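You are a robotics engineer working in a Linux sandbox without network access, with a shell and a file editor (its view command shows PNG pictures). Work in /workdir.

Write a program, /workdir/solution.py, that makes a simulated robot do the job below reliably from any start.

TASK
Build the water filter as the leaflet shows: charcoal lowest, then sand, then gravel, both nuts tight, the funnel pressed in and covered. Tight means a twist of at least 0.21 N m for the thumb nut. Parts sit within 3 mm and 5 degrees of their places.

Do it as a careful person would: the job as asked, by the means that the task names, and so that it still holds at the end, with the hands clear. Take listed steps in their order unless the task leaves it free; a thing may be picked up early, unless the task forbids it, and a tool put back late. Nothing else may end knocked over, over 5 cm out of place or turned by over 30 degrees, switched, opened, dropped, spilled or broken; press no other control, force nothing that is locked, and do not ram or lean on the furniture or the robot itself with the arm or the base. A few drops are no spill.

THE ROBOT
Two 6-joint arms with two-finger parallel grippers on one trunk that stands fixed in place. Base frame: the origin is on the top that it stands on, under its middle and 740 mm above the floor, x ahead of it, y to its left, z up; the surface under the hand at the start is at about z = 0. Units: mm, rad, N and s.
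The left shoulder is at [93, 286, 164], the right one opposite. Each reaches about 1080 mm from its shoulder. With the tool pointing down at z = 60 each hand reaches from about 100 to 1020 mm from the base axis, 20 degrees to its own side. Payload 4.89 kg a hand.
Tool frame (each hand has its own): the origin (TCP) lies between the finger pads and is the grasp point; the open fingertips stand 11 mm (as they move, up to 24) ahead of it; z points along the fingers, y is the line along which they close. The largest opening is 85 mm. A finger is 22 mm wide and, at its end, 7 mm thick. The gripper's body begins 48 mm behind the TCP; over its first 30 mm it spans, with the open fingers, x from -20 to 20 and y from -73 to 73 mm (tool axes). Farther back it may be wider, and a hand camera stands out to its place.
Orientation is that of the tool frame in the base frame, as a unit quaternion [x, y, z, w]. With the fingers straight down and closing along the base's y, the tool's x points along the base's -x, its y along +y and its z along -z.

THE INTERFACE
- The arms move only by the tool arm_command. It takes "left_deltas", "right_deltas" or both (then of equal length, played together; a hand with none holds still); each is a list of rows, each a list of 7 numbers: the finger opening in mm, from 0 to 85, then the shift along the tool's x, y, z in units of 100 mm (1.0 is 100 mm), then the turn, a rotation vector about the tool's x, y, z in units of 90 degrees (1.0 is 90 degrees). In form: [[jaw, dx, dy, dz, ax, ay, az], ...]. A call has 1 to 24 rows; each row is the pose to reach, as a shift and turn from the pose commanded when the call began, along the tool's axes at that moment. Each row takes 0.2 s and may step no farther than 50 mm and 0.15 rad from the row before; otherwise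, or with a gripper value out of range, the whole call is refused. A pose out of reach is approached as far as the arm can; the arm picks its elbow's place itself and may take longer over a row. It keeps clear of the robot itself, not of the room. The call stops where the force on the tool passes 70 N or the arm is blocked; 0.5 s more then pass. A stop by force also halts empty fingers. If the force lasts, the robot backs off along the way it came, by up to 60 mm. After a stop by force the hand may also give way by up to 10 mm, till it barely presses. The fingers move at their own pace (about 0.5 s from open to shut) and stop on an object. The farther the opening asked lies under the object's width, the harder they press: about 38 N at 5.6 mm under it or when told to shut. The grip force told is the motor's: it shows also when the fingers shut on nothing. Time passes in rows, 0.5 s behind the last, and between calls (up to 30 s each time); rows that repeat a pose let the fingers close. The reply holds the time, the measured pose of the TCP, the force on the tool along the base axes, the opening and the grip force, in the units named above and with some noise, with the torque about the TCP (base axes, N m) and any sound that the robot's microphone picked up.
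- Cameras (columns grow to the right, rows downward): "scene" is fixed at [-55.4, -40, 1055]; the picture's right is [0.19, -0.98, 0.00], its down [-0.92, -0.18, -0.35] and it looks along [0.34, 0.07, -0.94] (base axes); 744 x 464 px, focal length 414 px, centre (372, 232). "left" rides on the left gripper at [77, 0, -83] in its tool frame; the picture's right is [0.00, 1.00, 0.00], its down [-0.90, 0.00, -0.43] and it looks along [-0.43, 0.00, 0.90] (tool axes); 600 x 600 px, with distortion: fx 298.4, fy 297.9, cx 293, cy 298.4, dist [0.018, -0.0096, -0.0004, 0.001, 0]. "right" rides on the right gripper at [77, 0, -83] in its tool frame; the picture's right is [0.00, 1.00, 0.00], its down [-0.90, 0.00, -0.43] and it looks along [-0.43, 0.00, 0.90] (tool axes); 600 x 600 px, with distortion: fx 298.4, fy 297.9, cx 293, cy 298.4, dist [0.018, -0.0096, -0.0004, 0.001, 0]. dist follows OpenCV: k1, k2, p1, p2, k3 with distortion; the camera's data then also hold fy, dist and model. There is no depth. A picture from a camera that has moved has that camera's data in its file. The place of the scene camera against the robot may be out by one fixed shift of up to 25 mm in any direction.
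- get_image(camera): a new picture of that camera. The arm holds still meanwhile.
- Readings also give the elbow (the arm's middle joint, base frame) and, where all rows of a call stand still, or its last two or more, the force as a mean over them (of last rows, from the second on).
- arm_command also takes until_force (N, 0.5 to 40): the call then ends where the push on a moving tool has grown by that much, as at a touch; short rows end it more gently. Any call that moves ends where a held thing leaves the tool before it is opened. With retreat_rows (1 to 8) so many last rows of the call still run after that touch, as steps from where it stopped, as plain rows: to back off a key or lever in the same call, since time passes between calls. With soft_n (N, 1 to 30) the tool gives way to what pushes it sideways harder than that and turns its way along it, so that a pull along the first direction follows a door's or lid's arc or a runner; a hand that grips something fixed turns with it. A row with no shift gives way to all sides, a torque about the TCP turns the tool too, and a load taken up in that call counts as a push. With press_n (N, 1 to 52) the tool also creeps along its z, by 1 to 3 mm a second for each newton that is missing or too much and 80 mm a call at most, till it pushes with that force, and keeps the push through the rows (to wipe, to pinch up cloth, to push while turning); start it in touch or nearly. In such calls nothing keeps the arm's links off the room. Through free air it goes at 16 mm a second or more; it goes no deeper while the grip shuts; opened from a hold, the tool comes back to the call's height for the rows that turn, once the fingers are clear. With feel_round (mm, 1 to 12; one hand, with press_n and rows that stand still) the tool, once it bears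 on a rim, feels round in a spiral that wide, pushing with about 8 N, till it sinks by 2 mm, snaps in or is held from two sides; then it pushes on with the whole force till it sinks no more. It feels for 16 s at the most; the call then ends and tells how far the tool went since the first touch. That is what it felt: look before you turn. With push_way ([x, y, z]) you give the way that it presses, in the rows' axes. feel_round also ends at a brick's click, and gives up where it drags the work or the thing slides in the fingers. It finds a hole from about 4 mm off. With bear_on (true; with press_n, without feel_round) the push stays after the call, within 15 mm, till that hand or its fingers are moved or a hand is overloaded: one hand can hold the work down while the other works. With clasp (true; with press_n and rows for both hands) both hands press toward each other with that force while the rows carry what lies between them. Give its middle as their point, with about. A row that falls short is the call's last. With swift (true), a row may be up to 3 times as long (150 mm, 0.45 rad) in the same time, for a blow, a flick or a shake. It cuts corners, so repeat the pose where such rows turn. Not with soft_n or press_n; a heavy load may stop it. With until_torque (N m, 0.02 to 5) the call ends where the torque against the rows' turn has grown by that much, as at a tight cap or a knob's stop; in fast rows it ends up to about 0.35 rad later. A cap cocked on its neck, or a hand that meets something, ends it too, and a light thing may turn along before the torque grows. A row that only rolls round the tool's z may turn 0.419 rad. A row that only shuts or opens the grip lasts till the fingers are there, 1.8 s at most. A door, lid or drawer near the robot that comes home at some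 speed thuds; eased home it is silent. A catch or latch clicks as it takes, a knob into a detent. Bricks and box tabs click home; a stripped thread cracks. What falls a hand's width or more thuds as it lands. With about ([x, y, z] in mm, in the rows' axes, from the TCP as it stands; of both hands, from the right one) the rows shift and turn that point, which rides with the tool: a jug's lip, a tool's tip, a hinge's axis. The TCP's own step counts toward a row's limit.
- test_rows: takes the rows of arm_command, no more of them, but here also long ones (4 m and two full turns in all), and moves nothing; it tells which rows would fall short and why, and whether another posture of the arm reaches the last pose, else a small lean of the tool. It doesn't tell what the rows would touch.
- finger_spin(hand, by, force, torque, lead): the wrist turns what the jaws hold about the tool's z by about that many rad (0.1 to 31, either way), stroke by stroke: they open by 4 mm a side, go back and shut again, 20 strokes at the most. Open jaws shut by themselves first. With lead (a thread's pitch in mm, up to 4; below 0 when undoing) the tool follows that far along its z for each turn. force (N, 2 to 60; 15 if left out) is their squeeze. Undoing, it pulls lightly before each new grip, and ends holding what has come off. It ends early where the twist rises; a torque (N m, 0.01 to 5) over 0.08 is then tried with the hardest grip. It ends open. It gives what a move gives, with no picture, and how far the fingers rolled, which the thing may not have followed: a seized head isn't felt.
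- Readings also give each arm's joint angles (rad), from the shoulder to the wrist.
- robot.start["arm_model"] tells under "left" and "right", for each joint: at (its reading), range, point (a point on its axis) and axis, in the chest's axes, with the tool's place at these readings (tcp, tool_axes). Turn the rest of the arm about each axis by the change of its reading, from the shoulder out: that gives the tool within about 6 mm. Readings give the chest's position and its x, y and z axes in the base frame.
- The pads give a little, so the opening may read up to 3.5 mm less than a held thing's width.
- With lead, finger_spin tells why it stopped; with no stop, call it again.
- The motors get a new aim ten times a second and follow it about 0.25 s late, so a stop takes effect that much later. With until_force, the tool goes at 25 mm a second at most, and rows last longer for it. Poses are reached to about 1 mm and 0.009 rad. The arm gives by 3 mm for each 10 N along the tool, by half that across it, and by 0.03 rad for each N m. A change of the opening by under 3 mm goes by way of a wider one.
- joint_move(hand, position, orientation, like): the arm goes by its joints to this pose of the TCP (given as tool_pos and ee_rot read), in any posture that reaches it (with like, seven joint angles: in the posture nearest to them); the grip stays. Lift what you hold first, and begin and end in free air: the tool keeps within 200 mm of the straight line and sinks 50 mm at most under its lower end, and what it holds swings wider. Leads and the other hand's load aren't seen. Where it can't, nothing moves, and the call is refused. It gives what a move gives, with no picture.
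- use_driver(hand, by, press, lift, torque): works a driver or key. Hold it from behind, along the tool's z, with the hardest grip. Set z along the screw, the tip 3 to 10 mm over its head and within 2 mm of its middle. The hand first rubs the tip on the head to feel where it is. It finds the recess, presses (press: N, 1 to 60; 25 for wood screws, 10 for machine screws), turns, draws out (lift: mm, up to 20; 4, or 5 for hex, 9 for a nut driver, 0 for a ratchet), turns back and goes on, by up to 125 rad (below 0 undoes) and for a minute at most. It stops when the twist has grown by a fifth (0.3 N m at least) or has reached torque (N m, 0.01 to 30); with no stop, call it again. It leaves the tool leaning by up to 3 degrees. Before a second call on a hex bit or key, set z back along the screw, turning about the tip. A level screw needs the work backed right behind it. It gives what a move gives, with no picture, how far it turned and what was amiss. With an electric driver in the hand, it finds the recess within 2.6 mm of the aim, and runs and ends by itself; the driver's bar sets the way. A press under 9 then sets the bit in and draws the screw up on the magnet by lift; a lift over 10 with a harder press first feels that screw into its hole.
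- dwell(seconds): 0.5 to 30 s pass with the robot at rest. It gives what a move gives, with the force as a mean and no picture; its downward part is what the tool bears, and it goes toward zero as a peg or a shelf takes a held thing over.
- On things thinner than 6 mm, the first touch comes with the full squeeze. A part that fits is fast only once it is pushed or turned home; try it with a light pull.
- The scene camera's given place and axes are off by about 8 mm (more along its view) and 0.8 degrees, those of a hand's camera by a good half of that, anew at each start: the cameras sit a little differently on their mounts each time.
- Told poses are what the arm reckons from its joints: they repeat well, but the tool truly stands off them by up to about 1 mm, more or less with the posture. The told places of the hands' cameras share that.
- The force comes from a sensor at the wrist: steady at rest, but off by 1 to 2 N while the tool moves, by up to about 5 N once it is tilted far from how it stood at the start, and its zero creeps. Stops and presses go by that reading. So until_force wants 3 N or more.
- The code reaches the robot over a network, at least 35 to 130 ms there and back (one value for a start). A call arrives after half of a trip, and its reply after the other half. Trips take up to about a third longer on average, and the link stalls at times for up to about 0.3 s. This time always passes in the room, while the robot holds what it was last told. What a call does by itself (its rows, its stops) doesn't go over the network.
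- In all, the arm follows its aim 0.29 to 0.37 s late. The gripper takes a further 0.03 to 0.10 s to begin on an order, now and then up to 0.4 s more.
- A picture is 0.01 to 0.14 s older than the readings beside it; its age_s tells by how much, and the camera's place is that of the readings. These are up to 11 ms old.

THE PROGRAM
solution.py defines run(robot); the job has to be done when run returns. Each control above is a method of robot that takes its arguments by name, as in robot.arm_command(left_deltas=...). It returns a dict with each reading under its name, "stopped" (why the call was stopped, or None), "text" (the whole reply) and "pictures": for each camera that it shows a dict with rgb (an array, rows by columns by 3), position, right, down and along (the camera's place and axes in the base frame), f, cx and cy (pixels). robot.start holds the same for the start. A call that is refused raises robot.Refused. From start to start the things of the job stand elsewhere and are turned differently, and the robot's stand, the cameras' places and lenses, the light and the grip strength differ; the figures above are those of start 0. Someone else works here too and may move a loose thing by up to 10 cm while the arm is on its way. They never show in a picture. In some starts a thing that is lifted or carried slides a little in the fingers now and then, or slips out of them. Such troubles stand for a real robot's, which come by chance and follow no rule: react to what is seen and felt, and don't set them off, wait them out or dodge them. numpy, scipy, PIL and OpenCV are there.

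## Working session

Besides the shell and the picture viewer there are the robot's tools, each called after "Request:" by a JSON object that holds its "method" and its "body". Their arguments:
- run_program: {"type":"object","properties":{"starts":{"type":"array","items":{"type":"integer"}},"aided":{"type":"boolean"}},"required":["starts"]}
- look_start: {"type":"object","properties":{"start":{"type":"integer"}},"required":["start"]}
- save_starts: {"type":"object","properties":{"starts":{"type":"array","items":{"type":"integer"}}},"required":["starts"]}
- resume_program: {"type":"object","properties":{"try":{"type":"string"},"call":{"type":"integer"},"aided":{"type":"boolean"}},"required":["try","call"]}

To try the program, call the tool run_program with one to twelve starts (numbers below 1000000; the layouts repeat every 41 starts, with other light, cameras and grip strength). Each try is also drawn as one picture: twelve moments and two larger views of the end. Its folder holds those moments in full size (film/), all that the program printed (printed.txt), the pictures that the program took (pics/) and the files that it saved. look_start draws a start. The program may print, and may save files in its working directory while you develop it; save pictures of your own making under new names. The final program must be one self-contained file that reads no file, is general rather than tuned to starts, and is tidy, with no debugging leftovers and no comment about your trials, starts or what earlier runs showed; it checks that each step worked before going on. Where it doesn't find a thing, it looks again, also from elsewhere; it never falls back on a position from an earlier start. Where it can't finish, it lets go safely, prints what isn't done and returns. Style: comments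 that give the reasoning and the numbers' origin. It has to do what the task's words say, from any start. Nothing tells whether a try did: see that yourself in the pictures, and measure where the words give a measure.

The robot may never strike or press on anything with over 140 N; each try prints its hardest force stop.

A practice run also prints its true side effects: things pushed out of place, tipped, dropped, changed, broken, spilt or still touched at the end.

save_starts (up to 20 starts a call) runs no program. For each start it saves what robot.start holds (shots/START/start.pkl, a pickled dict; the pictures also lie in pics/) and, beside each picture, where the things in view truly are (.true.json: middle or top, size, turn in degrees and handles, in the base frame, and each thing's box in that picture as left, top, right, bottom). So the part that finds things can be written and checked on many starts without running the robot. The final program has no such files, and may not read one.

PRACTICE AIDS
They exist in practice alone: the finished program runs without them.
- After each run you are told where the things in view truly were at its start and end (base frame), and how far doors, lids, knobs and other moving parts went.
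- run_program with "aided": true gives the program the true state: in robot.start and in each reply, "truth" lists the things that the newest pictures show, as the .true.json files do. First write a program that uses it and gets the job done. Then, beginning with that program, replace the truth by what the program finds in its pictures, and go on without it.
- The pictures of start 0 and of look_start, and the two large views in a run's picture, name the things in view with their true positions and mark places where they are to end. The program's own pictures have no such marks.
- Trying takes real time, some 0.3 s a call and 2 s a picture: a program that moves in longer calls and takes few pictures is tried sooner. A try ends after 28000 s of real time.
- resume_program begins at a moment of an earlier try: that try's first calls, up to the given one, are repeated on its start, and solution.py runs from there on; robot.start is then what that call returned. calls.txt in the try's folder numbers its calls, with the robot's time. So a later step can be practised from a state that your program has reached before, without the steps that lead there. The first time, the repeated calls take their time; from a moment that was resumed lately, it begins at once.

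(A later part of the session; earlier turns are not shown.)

Request:
{"method": "run_program", "body": {"starts": [111,104,118,119,120,121,122,123,124,125,126,127]}}

```text
start 111: the program ran to its end; ended at 1799 s after 565 calls; force stops 0; side effects: none; picture: runs/038_start111/film.png
truly, at the start (base frame, mm): filter stand middle [167.0, 37.0, 111.0], turned 73.0 degrees; steel cup middle [268.0, -139.0, 26.0], turned -23.0 degrees; spacer sleeve middle [445.0, 315.0, 59.0], turned -90.0 degrees; spacer sleeve middle [445.0, 265.0, 59.0], turned -90.0 degrees; spout plate middle [200.0, 234.0, 12.0], turned 106.0 degrees; top plate middle [347.0, 74.0, 18.0], turned 14.0 degrees; charcoal cartridge middle [462.0, -225.0, 22.0], turned 78.0 degrees; sand cartridge middle [292.0, -226.0, 22.0], turned -162.0 degrees; gravel cartridge middle [125.0, -211.0, 22.0], turned 39.0 degrees; funnel lid middle [415.0, -134.0, 14.0], turned 59.0 degrees; thumb nut middle [375.0, -223.0, 8.0], turned 130.0 degrees; thumb nut middle [401.0, 53.0, 8.0], turned 14.0 degrees; funnel middle [526.0, 280.0, 26.0], turned -60.0 degrees; leaflet middle [611.0, 3.0, 133.0], turned -91.0 degrees; red fuse middle [397.0, -390.0, 23.0], turned -90.0 degrees; parts holder middle [360.0, 245.0, 14.0], turned -90.0 degrees
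truly, at the end (base frame, mm): filter stand middle [167.0, 39.0, 111.0], turned 73.0 degrees; steel cup middle [166.0, 38.0, 38.0], turned -26.0 degrees; spout plate middle [166.0, 38.0, 83.0], turned 73.0 degrees; top plate middle [166.0, 38.0, 206.0], turned 73.0 degrees; charcoal cartridge middle [165.0, 38.0, 109.0], turned 91.0 degrees; sand cartridge middle [166.0, 38.0, 145.0], turned -128.0 degrees; gravel cartridge middle [166.0, 38.0, 181.0], turned 51.0 degrees; funnel lid middle [166.0, 37.0, 264.0], turned 56.0 degrees; thumb nut middle [150.0, -15.0, 212.0], turned 109.0 degrees; thumb nut middle [183.0, 92.0, 212.0], turned -156.0 degrees; funnel middle [166.0, 38.0, 232.0], turned -77.0 degrees
first nut: it left the fingers
first nut: it does not come tight
The filter is built.

start 104: the program ran to its end; ended at 1523 s after 661 calls; force stops 0; side effects: none; picture: runs/038_start104/film.png
truly, at the start (base frame, mm): filter stand middle [272.0, -39.0, 111.0], turned 82.0 degrees; steel cup middle [292.0, -270.0, 26.0], turned -5.0 degrees; spacer sleeve middle [291.0, 316.0, 59.0], turned -72.0 degrees; spacer sleeve middle [307.0, 269.0, 59.0], turned -72.0 degrees; spout plate middle [124.0, 183.0, 18.0], turned 111.0 degrees; top plate middle [237.0, 224.0, 27.0], turned -72.0 degrees; charcoal cartridge middle [152.0, -252.0, 22.0], turned 172.0 degrees; sand cartridge middle [136.0, -106.0, 22.0], turned 105.0 degrees; gravel cartridge middle [391.0, -30.0, 22.0], turned 111.0 degrees; funnel lid middle [377.0, -302.0, 14.0], turned -74.0 degrees; thumb nut middle [503.0, -272.0, 8.0], turned -101.0 degrees; thumb nut middle [63.0, -93.0, 8.0], turned 6.0 degrees; funnel middle [333.0, -173.0, 26.0], turned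 83.0 degrees; leaflet middle [549.0, -13.0, 133.0], turned -92.0 degrees; red fuse middle [347.0, -440.0, 23.0], turned -90.0 degrees; blue fuse middle [347.0, -476.0, 23.0], turned -90.0 degrees
truly, at the end (base frame, mm): filter stand middle [271.0, -40.0, 111.0], turned 82.0 degrees; steel cup middle [270.0, -40.0, 38.0], turned 18.0 degrees; spacer sleeve middle [279.0, 15.0, 142.0], turned -107.0 degrees; spacer sleeve middle [264.0, -95.0, 142.0], turned -76.0 degrees; spout plate middle [271.0, -40.0, 83.0], turned -98.0 degrees; top plate middle [272.0, -40.0, 206.0], turned -98.0 degrees; charcoal cartridge middle [271.0, -40.0, 109.0], turned 149.0 degrees; sand cartridge middle [271.0, -41.0, 145.0], turned 96.0 degrees; gravel cartridge middle [271.0, -40.0, 181.0], turned 134.0 degrees; funnel lid middle [272.0, -39.0, 264.0], turned -37.0 degrees; thumb nut middle [263.0, -95.0, 212.0], turned -35.0 degrees; thumb nut middle [278.0, 16.0, 212.0], turned -51.0 degrees; funnel middle [272.0, -39.0, 232.0], turned 105.0 degrees
cup: the fingers did not get hold of it
gravel: it does not sit right
top plate: it left the fingers
The filter is built.

start 118: the program ran to its end; ended at 1061 s after 418 calls; force stops 0; side effects: none; picture: runs/038_start118/film.png
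truly, at the start (base frame, mm): filter stand middle [133.0, 134.0, 111.0], turned 17.0 degrees; steel cup middle [343.0, 103.0, 26.0], turned 13.0 degrees; spacer sleeve middle [445.0, 415.0, 59.0], turned -90.0 degrees; spacer sleeve middle [445.0, 365.0, 59.0], turned -90.0 degrees; spout plate middle [399.0, 555.0, 12.0], turned 137.0 degrees; top plate middle [325.0, 295.0, 23.0], turned -3.0 degrees; charcoal cartridge middle [410.0, -200.0, 22.0], turned -103.0 degrees; sand cartridge middle [503.0, -183.0, 22.0], turned -163.0 degrees; gravel cartridge middle [307.0, -132.0, 22.0], turned -164.0 degrees; funnel lid middle [240.0, 6.0, 14.0], turned 30.0 degrees; thumb nut middle [337.0, 185.0, 8.0], turned -42.0 degrees; thumb nut middle [340.0, -7.0, 8.0], turned -129.0 degrees; funnel middle [528.0, 412.0, 26.0], turned 143.0 degrees; leaflet middle [607.0, 95.0, 133.0], turned -90.0 degrees
truly, at the end (base frame, mm): filter stand middle [133.0, 134.0, 111.0], turned 18.0 degrees; steel cup middle [133.0, 133.0, 38.0], turned 31.0 degrees; spacer sleeve middle [80.0, 117.0, 142.0], turned -124.0 degrees; spacer sleeve middle [187.0, 150.0, 142.0], turned -103.0 degrees; spout plate middle [134.0, 134.0, 83.0], turned 17.0 degrees; top plate middle [134.0, 134.0, 206.0], turned 18.0 degrees; charcoal cartridge middle [134.0, 134.0, 109.0], turned -85.0 degrees; sand cartridge middle [134.0, 134.0, 145.0], turned -146.0 degrees; gravel cartridge middle [134.0, 134.0, 181.0], turned -131.0 degrees; funnel lid middle [133.0, 134.0, 264.0], turned 47.0 degrees; thumb nut middle [187.0, 151.0, 212.0], turned -87.0 degrees; thumb nut middle [80.0, 117.0, 212.0], turned 174.0 degrees; funnel middle [134.0, 134.0, 232.0], turned 85.0 degrees
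The filter is built.

start 119: the program ran to its end; ended at 1149 s after 435 calls; force stops 0; side effects: none; picture: runs/038_start119/film.png
truly, at the start (base frame, mm): filter stand middle [348.0, 7.0, 111.0], turned -96.0 degrees; steel cup middle [154.0, -42.0, 26.0], turned -175.0 degrees; spacer sleeve middle [385.0, 325.0, 59.0], turned -97.0 degrees; spacer sleeve middle [378.0, 275.0, 59.0], turned -97.0 degrees; spout plate middle [132.0, 72.0, 12.0], turned 171.0 degrees; top plate middle [172.0, 304.0, 24.0], turned 31.0 degrees; charcoal cartridge middle [457.0, 104.0, 22.0], turned -19.0 degrees; sand cartridge middle [235.0, -277.0, 22.0], turned -32.0 degrees; gravel cartridge middle [295.0, -175.0, 22.0], turned -41.0 degrees; funnel lid middle [406.0, -249.0, 14.0], turned -141.0 degrees; thumb nut middle [234.0, -95.0, 8.0], turned 15.0 degrees; thumb nut middle [457.0, -49.0, 8.0], turned 5.0 degrees; funnel middle [572.0, 279.0, 26.0], turned -136.0 degrees; leaflet middle [606.0, -22.0, 133.0], turned -91.0 degrees; red fuse middle [397.0, -390.0, 23.0], turned -90.0 degrees
truly, at the end (base frame, mm): filter stand middle [348.0, 7.0, 111.0], turned -96.0 degrees; steel cup middle [347.0, 6.0, 38.0], turned 164.0 degrees; spacer sleeve middle [343.0, -49.0, 142.0], turned -178.0 degrees; spacer sleeve middle [354.0, 63.0, 142.0], turned -72.0 degrees; spout plate middle [348.0, 7.0, 83.0], turned 84.0 degrees; top plate middle [349.0, 7.0, 206.0], turned 84.0 degrees; charcoal cartridge middle [348.0, 7.0, 109.0], turned -40.0 degrees; sand cartridge middle [348.0, 7.0, 145.0], turned -23.0 degrees; gravel cartridge middle [348.0, 6.0, 181.0], turned -32.0 degrees; funnel lid middle [349.0, 7.0, 264.0], turned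 -102.0 degrees; thumb nut middle [343.0, -49.0, 212.0], turned -18.0 degrees; thumb nut middle [354.0, 63.0, 212.0], turned -160.0 degrees; funnel middle [349.0, 7.0, 232.0], turned -172.0 degrees
The filter is built.

start 120: the program ran to its end; ended at 1209 s after 503 calls; force stops 0; side effects: none; picture: runs/038_start120/film.png
truly, at the start (base frame, mm): filter stand middle [385.0, -48.0, 111.0], turned 0.0 degrees; steel cup middle [151.0, -31.0, 26.0], turned 26.0 degrees; spacer sleeve middle [439.0, 209.0, 59.0], turned -88.0 degrees; spacer sleeve middle [441.0, 160.0, 59.0], turned -88.0 degrees; spout plate middle [509.0, 291.0, 12.0], turned 161.0 degrees; top plate middle [292.0, 90.0, 25.0], turned -11.0 degrees; charcoal cartridge middle [338.0, -260.0, 22.0], turned 63.0 degrees; sand cartridge middle [236.0, -260.0, 22.0], turned 138.0 degrees; gravel cartridge middle [235.0, -58.0, 22.0], turned 98.0 degrees; funnel lid middle [436.0, -165.0, 14.0], turned -7.0 degrees; thumb nut middle [286.0, -159.0, 8.0], turned 159.0 degrees; thumb nut middle [299.0, -408.0, 8.0], turned -116.0 degrees; funnel middle [253.0, 197.0, 31.0], turned -110.0 degrees; leaflet middle [601.0, -110.0, 133.0], turned -92.0 degrees; parts holder middle [357.0, 136.0, 14.0], turned -88.0 degrees; red fuse middle [397.0, -490.0, 23.0], turned -90.0 degrees
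truly, at the end (base frame, mm): filter stand middle [385.0, -49.0, 111.0], turned 0.0 degrees; steel cup middle [385.0, -50.0, 38.0], turned 11.0 degrees; spacer sleeve middle [330.0, -49.0, 142.0], turned -28.0 degrees; spout plate middle [385.0, -50.0, 83.0], turned 180.0 degrees; top plate middle [386.0, -50.0, 206.0], turned 0.0 degrees; funnel lid middle [386.0, -50.0, 264.0], turned 8.0 degrees; thumb nut middle [441.0, -49.0, 212.0], turned 136.0 degrees; thumb nut middle [329.0, -48.0, 212.0], turned -100.0 degrees; funnel middle [386.0, -49.0, 232.0], turned -50.0 degrees
second nut: the fingers did not get hold of it
The filter is built.

start 121: the program ran to its end; ended at 1442 s after 584 calls; force stops 0; side effects: none; picture: runs/038_start121/film.png
truly, at the start (base frame, mm): filter stand middle [347.0, 13.0, 111.0], turned -84.0 degrees; steel cup middle [193.0, -144.0, 26.0], turned 164.0 degrees; spacer sleeve middle [390.0, 313.0, 59.0], turned -105.0 degrees; spacer sleeve middle [377.0, 265.0, 59.0], turned -105.0 degrees; spout plate middle [211.0, 19.0, 12.0], turned -90.0 degrees; top plate middle [184.0, 339.0, 24.0], turned -60.0 degrees; charcoal cartridge middle [322.0, -272.0, 22.0], turned 5.0 degrees; sand cartridge middle [469.0, -41.0, 22.0], turned -73.0 degrees; gravel cartridge middle [445.0, -132.0, 22.0], turned -15.0 degrees; funnel lid middle [462.0, -265.0, 14.0], turned -103.0 degrees; thumb nut middle [470.0, 97.0, 8.0], turned -43.0 degrees; thumb nut middle [328.0, -163.0, 8.0], turned 123.0 degrees; funnel middle [272.0, 203.0, 31.0], turned 4.0 degrees; leaflet middle [614.0, -10.0, 133.0], turned -90.0 degrees; red fuse middle [397.0, -390.0, 23.0], turned -90.0 degrees; blue fuse middle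 [397.0, -426.0, 23.0], turned -90.0 degrees
truly, at the end (base frame, mm): filter stand middle [346.0, 14.0, 111.0], turned -84.0 degrees; steel cup middle [345.0, 13.0, 38.0], turned -161.0 degrees; spacer sleeve middle [352.0, -42.0, 142.0], turned -168.0 degrees; spacer sleeve middle [340.0, 69.0, 142.0], turned -69.0 degrees; spout plate middle [346.0, 14.0, 83.0], turned -84.0 degrees; top plate middle [346.0, 14.0, 206.0], turned -85.0 degrees; charcoal cartridge middle [347.0, 14.0, 109.0], turned 26.0 degrees; sand cartridge middle [347.0, 13.0, 145.0], turned -83.0 degrees; gravel cartridge middle [346.0, 14.0, 181.0], turned 20.0 degrees; funnel lid middle [345.0, 14.0, 264.0], turned -97.0 degrees; thumb nut middle [341.0, 69.0, 212.0], turned -77.0 degrees; thumb nut middle [352.0, -42.0, 212.0], turned 118.0 degrees; funnel middle [346.0, 14.0, 232.0], turned -125.0 degrees
cup: the fingers did not get hold of it
The filter is built.

start 122: the program ran to its end; ended at 1199 s after 450 calls; force stops 0; side effects: none; picture: runs/038_start122/film.png
truly, at the start (base frame, mm): filter stand middle [353.0, 27.0, 111.0], turned 59.0 degrees; steel cup middle [196.0, -156.0, 26.0], turned 146.0 degrees; spacer sleeve middle [400.0, 319.0, 59.0], turned -88.0 degrees; spacer sleeve middle [402.0, 269.0, 59.0], turned -88.0 degrees; spout plate middle [129.0, 44.0, 12.0], turned -88.0 degrees; top plate middle [249.0, 353.0, 13.0], turned 173.0 degrees; charcoal cartridge middle [287.0, -301.0, 22.0], turned 56.0 degrees; sand cartridge middle [297.0, -133.0, 22.0], turned -95.0 degrees; gravel cartridge middle [381.0, -189.0, 22.0], turned 74.0 degrees; funnel lid middle [429.0, -299.0, 14.0], turned 51.0 degrees; thumb nut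 middle [214.0, -46.0, 8.0], turned 48.0 degrees; thumb nut middle [124.0, -220.0, 8.0], turned 21.0 degrees; funnel middle [272.0, 249.0, 31.0], turned -58.0 degrees; leaflet middle [567.0, -11.0, 133.0], turned -90.0 degrees; red fuse middle [347.0, -390.0, 23.0], turned -90.0 degrees; blue fuse middle [347.0, -426.0, 23.0], turned -90.0 degrees
truly, at the end (base frame, mm): filter stand middle [355.0, 27.0, 111.0], turned 60.0 degrees; steel cup middle [355.0, 27.0, 38.0], turned 132.0 degrees; spacer sleeve middle [383.0, 75.0, 142.0], turned 138.0 degrees; spacer sleeve middle [328.0, -21.0, 142.0], turned -157.0 degrees; spout plate middle [356.0, 27.0, 83.0], turned -120.0 degrees; top plate middle [356.0, 27.0, 206.0], turned 60.0 degrees; charcoal cartridge middle [356.0, 26.0, 109.0], turned 42.0 degrees; sand cartridge middle [356.0, 26.0, 145.0], turned -94.0 degrees; gravel cartridge middle [356.0, 26.0, 181.0], turned 103.0 degrees; funnel lid middle [356.0, 27.0, 264.0], turned 97.0 degrees; thumb nut middle [383.0, 76.0, 212.0], turned 20.0 degrees; thumb nut middle [327.0, -21.0, 212.0], turned 37.0 degrees; funnel middle [356.0, 27.0, 232.0], turned -103.0 degrees
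The filter is built.

start 123: the program ran to its end; ended at 1723 s after 751 calls; force stops 0; side effects: none; picture: runs/038_start123/film.png
truly, at the start (base frame, mm): filter stand middle [360.0, -70.0, 111.0], turned 9.0 degrees; steel cup middle [106.0, -199.0, 26.0], turned 48.0 degrees; spacer sleeve middle [398.0, 300.0, 59.0], turned -91.0 degrees; spacer sleeve middle [397.0, 250.0, 59.0], turned -91.0 degrees; spout plate middle [369.0, 432.0, 12.0], turned -7.0 degrees; top plate middle [352.0, 50.0, 10.0], turned -174.0 degrees; charcoal cartridge middle [131.0, -50.0, 22.0], turned 39.0 degrees; sand cartridge middle [125.0, 43.0, 22.0], turned -179.0 degrees; gravel cartridge middle [220.0, -142.0, 22.0], turned -23.0 degrees; funnel lid middle [273.0, -237.0, 14.0], turned -163.0 degrees; thumb nut middle [207.0, -56.0, 8.0], turned -70.0 degrees; thumb nut middle [381.0, -254.0, 8.0], turned -178.0 degrees; funnel middle [272.0, 372.0, 22.0], turned 64.0 degrees; leaflet middle [564.0, -10.0, 133.0], turned -90.0 degrees; red fuse middle [347.0, -390.0, 23.0], turned -90.0 degrees; blue fuse middle [347.0, -426.0, 23.0], turned -90.0 degrees
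truly, at the end (base frame, mm): filter stand middle [360.0, -70.0, 111.0], turned 10.0 degrees; steel cup middle [360.0, -69.0, 38.0], turned 89.0 degrees; spacer sleeve middle [305.0, -80.0, 142.0], turned -133.0 degrees; spout plate middle [360.0, -69.0, 83.0], turned -170.0 degrees; top plate middle [360.0, -69.0, 206.0], turned -170.0 degrees; charcoal cartridge middle [360.0, -69.0, 109.0], turned 64.0 degrees; sand cartridge middle [360.0, -69.0, 145.0], turned -170.0 degrees; gravel cartridge middle [360.0, -69.0, 181.0], turned 1.0 degrees; funnel lid middle [361.0, -69.0, 264.0], turned -152.0 degrees; thumb nut middle [415.0, -60.0, 212.0], turned 123.0 degrees; thumb nut middle [304.0, -80.0, 212.0], turned -167.0 degrees; funnel middle [360.0, -69.0, 232.0], turned 107.0 degrees
cup: it left the fingers
funnel: it left the fingers
The filter is built.

start 124: the program ran to its end; ended at 1331 s after 517 calls; force stops 0; side effects: none; picture: runs/038_start124/film.png
truly, at the start (base frame, mm): filter stand middle [345.0, 20.0, 111.0], turned -90.0 degrees; steel cup middle [260.0, -111.0, 26.0], turned -87.0 degrees; spacer sleeve middle [379.0, 341.0, 59.0], turned -80.0 degrees; spacer sleeve middle [388.0, 291.0, 59.0], turned -80.0 degrees; spout plate middle [114.0, 133.0, 12.0], turned -1.0 degrees; top plate middle [200.0, 345.0, 13.0], turned 18.0 degrees; charcoal cartridge middle [370.0, -129.0, 22.0], turned 120.0 degrees; sand cartridge middle [218.0, 33.0, 22.0], turned 100.0 degrees; gravel cartridge middle [167.0, -56.0, 22.0], turned 68.0 degrees; funnel lid middle [129.0, -153.0, 14.0], turned 106.0 degrees; thumb nut middle [441.0, -103.0, 8.0], turned 108.0 degrees; thumb nut middle [473.0, -3.0, 8.0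], turned 50.0 degrees; funnel middle [239.0, 253.0, 31.0], turned 23.0 degrees; leaflet middle [614.0, 21.0, 133.0], turned -92.0 degrees; parts holder middle [308.0, 257.0, 14.0], turned -80.0 degrees; red fuse middle [397.0, -390.0, 23.0], turned -90.0 degrees
truly, at the end (base frame, mm): filter stand middle [344.0, 18.0, 111.0], turned -91.0 degrees; steel cup middle [345.0, 18.0, 38.0], turned -72.0 degrees; spacer sleeve middle [345.0, 74.0, 142.0], turned 154.0 degrees; spacer sleeve middle [342.0, -38.0, 142.0], turned 158.0 degrees; spout plate middle [343.0, 18.0, 83.0], turned -91.0 degrees; top plate middle [343.0, 18.0, 206.0], turned -91.0 degrees; charcoal cartridge middle [343.0, 18.0, 109.0], turned 121.0 degrees; sand cartridge middle [344.0, 18.0, 145.0], turned 83.0 degrees; gravel cartridge middle [344.0, 19.0, 181.0], turned 51.0 degrees; funnel lid middle [343.0, 17.0, 264.0], turned 105.0 degrees; thumb nut middle [342.0, -38.0, 212.0], turned 95.0 degrees; thumb nut middle [345.0, 74.0, 212.0], turned 67.0 degrees; funnel middle [343.0, 18.0, 232.0], turned -23.0 degrees
cup: the fingers did not get hold of it
The filter is built.

start 125: the program ran to its end; ended at 1378 s after 562 calls; force stops 0; side effects: none; picture: runs/038_start125/film.png
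truly, at the start (base frame, mm): filter stand middle [325.0, 17.0, 111.0], turned 90.0 degrees; steel cup middle [180.0, -6.0, 26.0], turned -77.0 degrees; spacer sleeve middle [465.0, 313.0, 59.0], turned -90.0 degrees; spacer sleeve middle [465.0, 263.0, 59.0], turned -90.0 degrees; spout plate middle [355.0, 397.0, 12.0], turned -44.0 degrees; top plate middle [182.0, 262.0, 10.0], turned -70.0 degrees; charcoal cartridge middle [437.0, 68.0, 22.0], turned -54.0 degrees; sand cartridge middle [445.0, -68.0, 22.0], turned -162.0 degrees; gravel cartridge middle [329.0, -177.0, 22.0], turned -176.0 degrees; funnel lid middle [408.0, -257.0, 14.0], turned -176.0 degrees; thumb nut middle [416.0, -179.0, 8.0], turned -168.0 degrees; thumb nut middle [275.0, -270.0, 8.0], turned 50.0 degrees; funnel middle [376.0, 234.0, 31.0], turned -2.0 degrees; leaflet middle [614.0, -10.0, 133.0], turned -90.0 degrees; parts holder middle [381.0, 243.0, 14.0], turned -90.0 degrees; red fuse middle [397.0, -390.0, 23.0], turned -90.0 degrees
truly, at the end (base frame, mm): filter stand middle [324.0, 18.0, 111.0], turned 90.0 degrees; steel cup middle [324.0, 16.0, 38.0], turned -91.0 degrees; spacer sleeve middle [324.0, -39.0, 142.0], turned -172.0 degrees; spacer sleeve middle [324.0, 73.0, 142.0], turned -172.0 degrees; spout plate middle [325.0, 17.0, 83.0], turned -89.0 degrees; top plate middle [325.0, 17.0, 206.0], turned -90.0 degrees; charcoal cartridge middle [324.0, 17.0, 109.0], turned -69.0 degrees; sand cartridge middle [324.0, 16.0, 145.0], turned -146.0 degrees; gravel cartridge middle [325.0, 16.0, 181.0], turned -146.0 degrees; funnel lid middle [326.0, 17.0, 264.0], turned -130.0 degrees; thumb nut middle [325.0, -38.0, 212.0], turned 123.0 degrees; thumb nut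 middle [324.0, 73.0, 212.0], turned 38.0 degrees; funnel middle [325.0, 17.0, 232.0], turned -32.0 degrees
first sleeve: it left the fingers
funnel: no hand can grip it where it lies
The filter is built.

start 126: the program ran to its end; ended at 1253 s after 510 calls; force stops 0; side effects: none; picture: runs/038_start126/film.png
truly, at the start (base frame, mm): filter stand middle [332.0, 78.0, 111.0], turned 85.0 degrees; steel cup middle [155.0, 47.0, 26.0], turned 6.0 degrees; spacer sleeve middle [395.0, 365.0, 59.0], turned -90.0 degrees; spacer sleeve middle [395.0, 315.0, 59.0], turned -90.0 degrees; spout plate middle [142.0, 290.0, 12.0], turned 158.0 degrees; top plate middle [258.0, 415.0, 12.0], turned 1.0 degrees; charcoal cartridge middle [325.0, -90.0, 22.0], turned 115.0 degrees; sand cartridge middle [140.0, 134.0, 22.0], turned -69.0 degrees; gravel cartridge middle [135.0, -204.0, 22.0], turned 7.0 degrees; funnel lid middle [385.0, -214.0, 14.0], turned -61.0 degrees; thumb nut middle [228.0, 2.0, 8.0], turned 120.0 degrees; thumb nut middle [309.0, -234.0, 8.0], turned -121.0 degrees; funnel middle [466.0, 344.0, 26.0], turned 72.0 degrees; leaflet middle [556.0, 51.0, 133.0], turned -87.0 degrees; red fuse middle [347.0, -340.0, 23.0], turned -90.0 degrees; parts holder middle [310.0, 295.0, 14.0], turned -90.0 degrees
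truly, at the end (base frame, mm): filter stand middle [329.0, 76.0, 111.0], turned 86.0 degrees; steel cup middle [328.0, 76.0, 38.0], turned -14.0 degrees; spacer sleeve middle [325.0, 21.0, 142.0], turned -41.0 degrees; spacer sleeve middle [332.0, 132.0, 142.0], turned 106.0 degrees; spout plate middle [328.0, 76.0, 83.0], turned 86.0 degrees; top plate middle [328.0, 76.0, 206.0], turned 86.0 degrees; charcoal cartridge middle [328.0, 76.0, 109.0], turned 125.0 degrees; sand cartridge middle [328.0, 76.0, 145.0], turned -88.0 degrees; gravel cartridge middle [328.0, 76.0, 181.0], turned 32.0 degrees; funnel lid middle [329.0, 76.0, 264.0], turned -50.0 degrees; thumb nut middle [333.0, 132.0, 212.0], turned -37.0 degrees; thumb nut middle [325.0, 20.0, 212.0], turned -142.0 degrees; funnel middle [328.0, 76.0, 232.0], turned 68.0 degrees
The filter is built.

start 127: the program ran to its end; ended at 1225 s after 503 calls; force stops 0; side effects: none; picture: runs/038_start127/film.png
truly, at the start (base frame, mm): filter stand middle [278.0, 22.0, 111.0], turned -90.0 degrees; spacer sleeve middle [352.0, 323.0, 59.0], turned -98.0 degrees; spacer sleeve middle [345.0, 274.0, 59.0], turned -98.0 degrees; spout plate middle [175.0, 301.0, 20.0], turned 60.0 degrees; top plate middle [256.0, 247.0, 27.0], turned -77.0 degrees; charcoal cartridge middle [496.0, -295.0, 22.0], turned 80.0 degrees; sand cartridge middle [383.0, -34.0, 22.0], turned -50.0 degrees; gravel cartridge middle [376.0, -142.0, 22.0], turned -65.0 degrees; funnel lid middle [180.0, -168.0, 14.0], turned 119.0 degrees; thumb nut middle [390.0, -233.0, 8.0], turned 53.0 degrees; funnel middle [521.0, 353.0, 26.0], turned 175.0 degrees; leaflet middle [566.0, 21.0, 133.0], turned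 -90.0 degrees; red fuse middle [347.0, -390.0, 23.0], turned -90.0 degrees
truly, at the end (base frame, mm): filter stand middle [277.0, 22.0, 111.0], turned -90.0 degrees; steel cup middle [276.0, 21.0, 38.0], turned 163.0 degrees; spout plate middle [276.0, 21.0, 83.0], turned -90.0 degrees; top plate middle [277.0, 22.0, 206.0], turned -90.0 degrees; charcoal cartridge middle [276.0, 21.0, 109.0], turned 124.0 degrees; sand cartridge middle [276.0, 21.0, 145.0], turned -34.0 degrees; gravel cartridge middle [276.0, 21.0, 181.0], turned -51.0 degrees; funnel lid middle [277.0, 22.0, 264.0], turned 135.0 degrees; thumb nut middle [277.0, 78.0, 212.0], turned -79.0 degrees; thumb nut middle [278.0, -34.0, 212.0], turned -178.0 degrees; funnel middle [277.0, 22.0, 232.0], turned 116.0 degrees
sand: it left the fingers
The filter is built.
```

```bash
cd /workdir/dev; cat endsheet.py; OMP_NUM_THREADS=1 python endsheet.py 038_start111:166:38 038_start120:385:-49 038_start123:360:-69 038_start127:277:22; ls ../view/a.png; ls ../runs/038_start120; ls ../runs/038_start120/film
```

```text
"""endsheet.py run:x:y ...: crops of the filter from the last hand pictures that show it from the side"""
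from tools import *
from PIL import Image
rows=[]
for a in sys.argv[1:]:
    run,x,y=a.split(':'); c=np.array((float(x),float(y),130.))
    names=pic_names(run); names=names[len(names)//2:]
    V,_=clean_views(run,names)
    k=len(V); cand=[]
    for i,v in enumerate(V):
        pts=np.array([c+(0,0,-110),c+(0,0,90)])
        p=v.pixels(pts); d=apply(inverse(v.camera),pts)[:,2]
        if (d>30).all() and (p>20).all() and (p[:,0]<580).all() and (p[:,1]<420).all():
            cand.append((i,norm(p[0]-p[1])))
    late=[q for q in cand if q[0]>k*0.45]
    late.sort(key=lambda q:-q[1])
    pick=sorted(q[0] for q in late[:4])
    ims=[crop(V[i],[],c,300,320) for i in pick]
    for im,i in zip(ims,pick): cv2.putText(im,run[4:]+' '+names[i],(4,14),0,0.5,(255,255,0),1)
    ims+= [np.zeros((320,320,3),np.uint8)]*(4-len(ims))
    rows.append(np.hstack(ims))
Image.fromarray(np.vstack(rows)).save('/workdir/view/a.png')
../view/a.png
calls.txt
film
film.png
pics
printed.txt
solution.py
00_0s.png
01_38s.png
02_63s.png
03_128s.png
04_165s.png
05_241s.png
06_304s.png
07_423s.png
08_524s.png
09_829s.png
10_1046s.png
11_1209s.png
```

View /workdir/view/a.png

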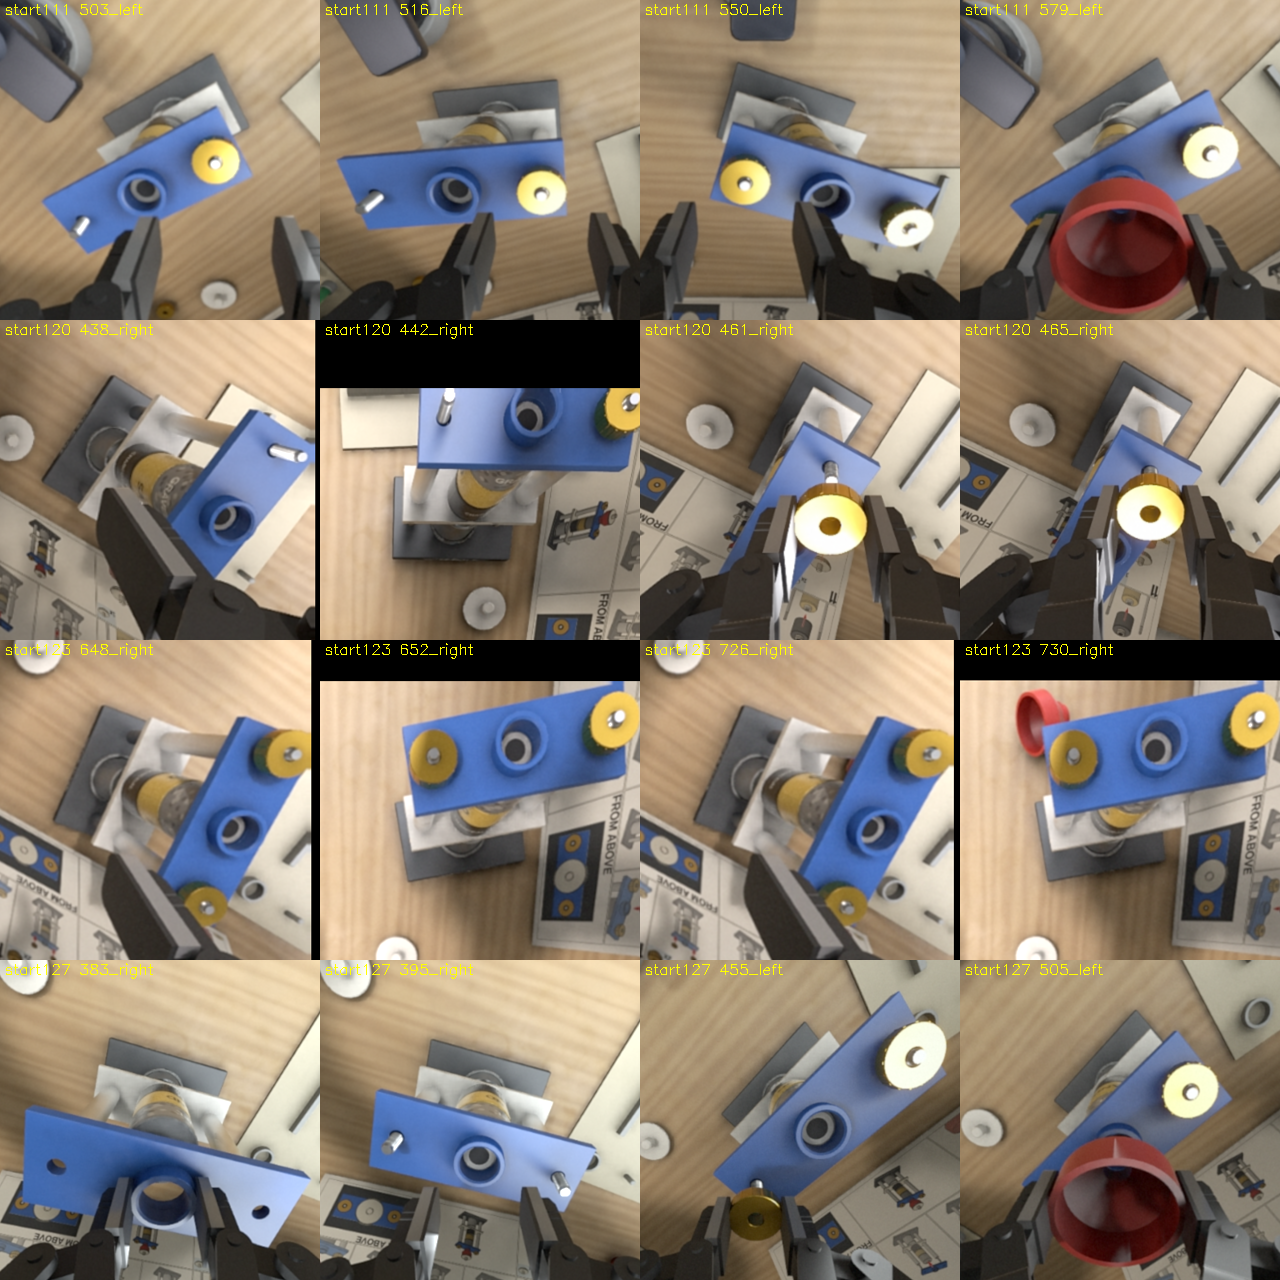

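View /workdir/runs/038_start120/film.png

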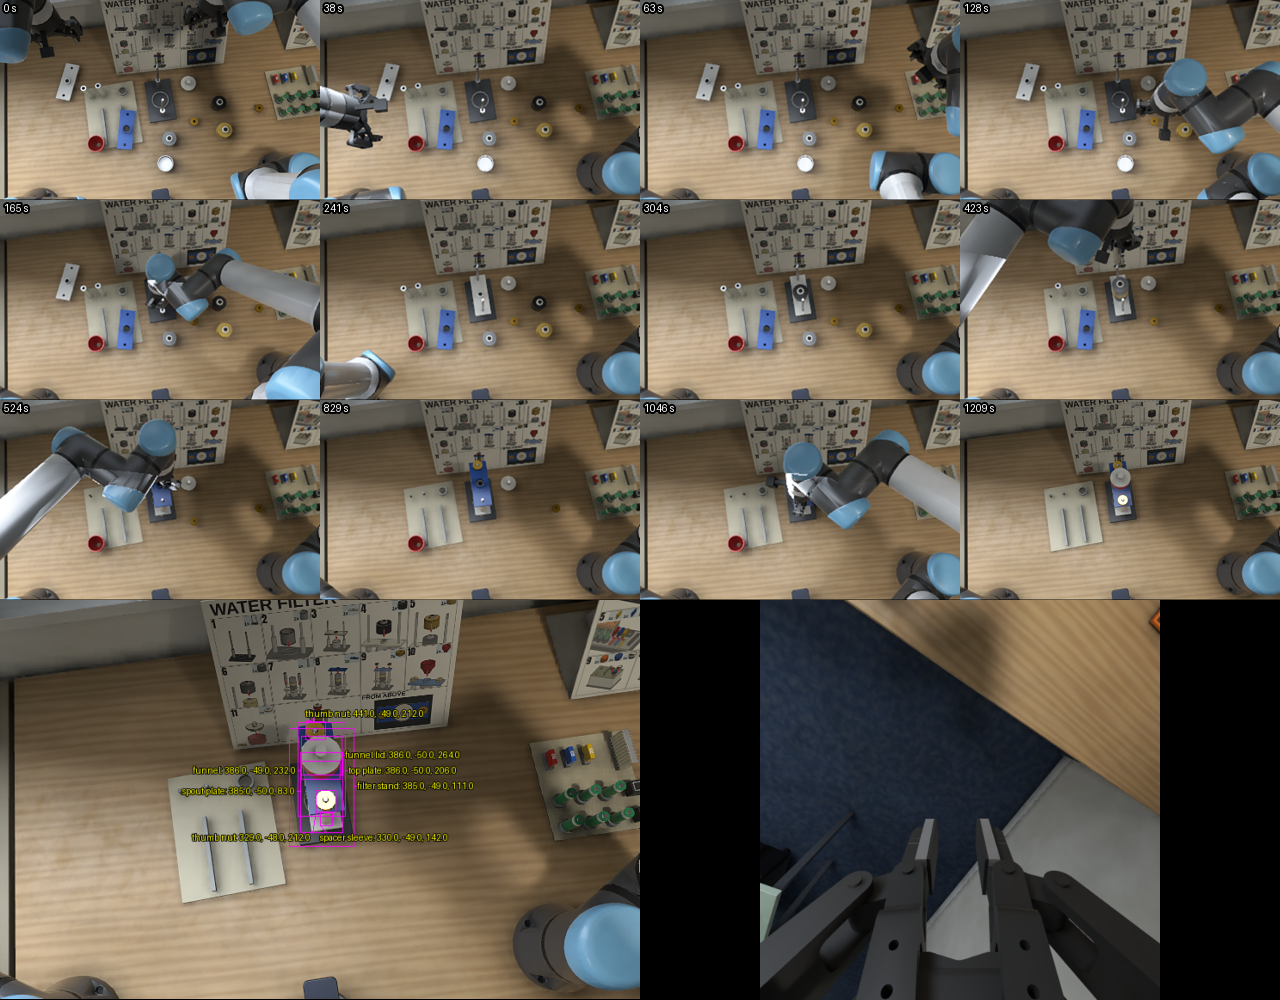

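```bash
cd /workdir; cmp solution.py dev/sol.py && cmp solution.py runs/038_start127/solution.py && echo same; grep -n -i "trial\|start [0-9]\|run [0-9]\|earlier\|debug\|truth\|TODO\|practice" solution.py; grep -n "^import\|^from\|print(" solution.py; grep -n "finger_spin" -B25 -A40 solution.py | sed -n 1,130p; grep -n "finger_spin" runs/038_start120/calls.txt | cut -c1-400 | head -20; python -m pyflakes solution.py 2>/dev/null | head
```

```text
same
407:    def since(self, earlier, known):
408:        """This view with hues only where it differs from an earlier one from the same place, and
412:        warp = cv2.getPerspectiveTransform(*(view.pixels(square).astype(np.float32) for view in (earlier, self)))
413:        before = cv2.warpPerspective(earlier.rgb, warp, self.lens.size, borderMode=cv2.BORDER_REPLICATE)
9:import copy
10:import itertools
11:import math
12:from collections import Counter
13:from dataclasses import dataclass
14:from functools import cached_property, lru_cache
16:import cv2
17:import numpy as np
18:from scipy import ndimage
19:from scipy.optimize import least_squares
20:from scipy.spatial.transform import Rotation
1671:                print(setback)
2096:                print(f'{table.due.name}: {setback}')
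2099:                print(loss)
2116:        print(f'The arms stay where they are: {setback}')
2118:    print(f'Not done: {", ".join(left)}' if left else 'The filter is built.')
982-
983-    def move(self, *goals, step=45.0, **options):
984-        corners = (self.aim, *goals)
985-        return self.play([p for a, b in zip(corners, goals) for p in line(a, b, step)], **options)
986-
987-    def probe(self, *goals, step=5.0, force=4):
988-        """Moves till the last goal or a touch, and tells which. The arm stops 0.25 s late and gives
989-        3 mm for 10 N, so rows of 5 mm meet a thing with some 20 N more, and rows of 1.5 mm with 6."""
990-        return self.move(*goals, step=step, until_force=force)
991-
992-    def over(self, height):
993-        return shift(0, 0, height) @ self.aim
994-
995-    def press(self, force, **options):
996-        """Pushes down, then eases off by as much as the arm gave (0.35 mm a newton). Returns
997-        whether the push ended by itself."""
998-        down = -self.aim[2, :3]
999-        ended = self.send([self.aim] * 8, press_n=force, push_way=down.tolist(), **options)
1000-        self.move(self.over(0.35 * max(self.read('wrist_force')[2] - 1, 0)))
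1001-        self.settle()
1002-        return ended
1003-
1004-    def screw(self, torque, pitch):
1005-        """Turns what is between the jaws for up to a minute. Returns whether it came tight."""
1006-        self.load = None
1007:        self.reply = self.robot.finger_spin(hand=self.name, by=31, force=15, torque=torque, lead=pitch)
1008-        self.jaw = float(self.read('width'))
1009-        self.resync()
1010-        return 'rose to the torque' in self.reply['text']
1011-
1012-    def shut(self, width):
1013-        """Grips a thing of this width with the full force, which takes 5.6 mm under the width and
1014-        up to 3.5 for the pads. Returns whether such a thing is there."""
1015-        self.jaw = width - 10.0
1016-        self.send([self.aim])
1017-        self.held_width = float(self.read('width'))
1018-        return -4 < self.held_width - width < 3
1019-
1020-    def open(self, opening):
1021-        self.jaw, self.load = float(min(opening, 85)), None
1022-        self.send([self.aim])
1023-
1024-    def let_go(self, opening):
1025-        """Opens, and draws the fingers back by a little more than the pads' length."""
1026-        self.open(opening)
1027-        self.move(self.aim @ shift(0, 0, -BACK_OFF), step=12)
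1028-
1029-    def settle(self):
1030-        self.reply = self.robot.dwell(seconds=0.6)
1031-        self.resync()
1032-        self.check_load()
1033-
1034-    def look(self):
1035-        self.settle()
1036-        picture = self.robot.get_image(camera=self.name)['pictures'][self.name]
1037-        return View(self.lens, picture, self.read('width'))
1038-
1039-
1040-# ---------------------------------------------------------------------------------------------
1041-# The parts in the leaflet's order, and the table with all that stands on it.
1042-# ---------------------------------------------------------------------------------------------
1043-
1044-SPINS = tuple(np.arange(24) * 15 * DEG)
1045-LEANING = 25        # degrees: the tilt of a plate that has one long edge on the parts holder's rails
1046-
1047-
322:322 646.4 s finger_spin
323:323 708.4 s finger_spin
325:325 743.5 s finger_spin
427:427 983.1 s finger_spin
428:428 1046.4 s finger_spin
430:430 1082.5 s finger_spin
440:440 1107.3 s finger_spin
```

```bash
cd /workdir; for s in 111 104 118 119 120 121 122 123 124 125 126 127; do echo "== $s"; cat runs/038_start$s/printed.txt | cut -c1-200; done; ls runs/038_start120/pics | tail -4; tail -5 runs/038_start120/calls.txt | cut -c1-300
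```

```text
== 111
first nut: it left the fingers
first nut: it does not come tight
The filter is built.
== 104
cup: the fingers did not get hold of it
gravel: it does not sit right
top plate: it left the fingers
The filter is built.
== 118
The filter is built.
== 119
The filter is built.
== 120
second nut: the fingers did not get hold of it
The filter is built.
== 121
cup: the fingers did not get hold of it
The filter is built.
== 122
The filter is built.
== 123
cup: it left the fingers
funnel: it left the fingers
The filter is built.
== 124
cup: the fingers did not get hold of it
The filter is built.
== 125
first sleeve: it left the fingers
funnel: no hand can grip it where it lies
The filter is built.
== 126
The filter is built.
== 127
sand: it left the fingers
The filter is built.
544_right.json
544_right.png
551_right.json
551_right.png
499 1196.8 s dwell
500 1196.8 s get_image
501 1199.7 s test_rows
502 1205.2 s arm_command
503 1209.3 s arm_command
```

```bash
cd /workdir; grep -n "\.screw(" -B22 -A22 solution.py | sed -n 1,120p; grep -n "TIGHT\|TORQUE" solution.py; sed -n 2075,2118p solution.py
```

```text
1992-                    break
1993-            else:
1994-                raise Setback('nothing bears it in its seat')
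1995-            # A plain push comes first: to feel round where it is already in would drag the stand.
1996-            stuck = height()
1997-            if stuck > 2:
1998-                hand.press(8)
1999-            if height() < min(0.45 * part.entry, 5):
2000-                return True
2001-            if height() > stuck - 4 and hand.press(8, feel_round=spiral) and height() < min(part.entry - 2, 6):
2002-                return True
2003-            if height() > stuck - 2:
2004-                break
2005-        return False
2006-
2007-    def tighten(self, part):
2008-        """A call screws the nut down by 4 mm at most; the fingertips keep that far over the plate."""
2009-        hand = self.hand
2010-        for _ in range(5):
2011-            room = hand.aim[2, 3] - tip_reach(part.holds[0].width) - part.seat[1]
2012-            if room < 5 and not hand.load:
2013-                hand.move(hand.over(5 - room))
2014:            if hand.screw(TORQUE, PITCH):
2015-                return
2016-        raise Setback('it does not come tight')
2017-
2018-    def retighten(self):
2019-        """The second nut may have drawn the plate down further, so the first gets the torque again."""
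2020-        nut, hand, place = self.first_nut
2021-        tool = self.table.stand.pose @ place
2022-        self.work_with(hand)
2023-        self.travel(tool @ shift(0, 0, -BACK_OFF), round(nut.holds[0].width + 16))
2024-        if hand.probe(tool):
2025-            hand.let_go(hand.jaw)
2026-            raise Setback('the hand met something on its way to the first nut')
2027-        self.tighten(nut)
2028-        hand.let_go(hand.jaw)
2029-        self.first_nut = None
2030-
2031-    def press_in(self):
2032-        """Presses the funnel home, tries it with a light pull, and presses once more."""
2033-        hand = self.hand
2034-        for force in (18, 28):
2035-            hand.press(force)
2036-            holds = hand.probe(hand.over(5), step=0.6)
1559:TORQUE = 0.3        # the task's 0.21 N m, with a margin for the wrist sensor's errors
2014:            if hand.screw(TORQUE, PITCH):
            self.press_in()
        self.fastened.add(part)
        self.hand.let_go(max(self.hand.jaw, self.hand.held_width + 8))
        self.inspect(part)
        return True

    def build(self):
        """Works on the part that is due, till all are built in or one has had all its tries."""
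        table, tries = self.table, Counter()
        while table.due and tries[table.due] < TRIES:
            tries[table.due] += 1
            try:
                if self.hand.load:
                    self.set_down(self.last_gripped)
                if self.in_doubt or table.due not in table.loose:
                    self.survey()
                if self.first_nut and not table.due.thread:
                    self.retighten()
                if self.advance(table.due):
                    table.build_in(table.due)
            except (Setback, self.robot.Refused) as setback:
                print(f'{table.due.name}: {setback}')
                self.in_doubt = True
            except Lost as loss:
                print(loss)
                return

    def finish(self):
        """Lets go of what is still held, where it comes to rest, and takes the hand away."""
        if self.hand.load:
            self.put_down(self.hand.aim[2, 3])
        self.park()


def run(robot):
    job = Job(robot)
    try:
        job.begin()
        job.build()
        job.finish()
    except (Setback, robot.Refused) as setback:
        print(f'The arms stay where they are: {setback}')
    left = [part.name for part in PARTS if part not in job.table.seated]
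    print(f'Not done: {", ".join(left)}' if left else 'The filter is built.')
```

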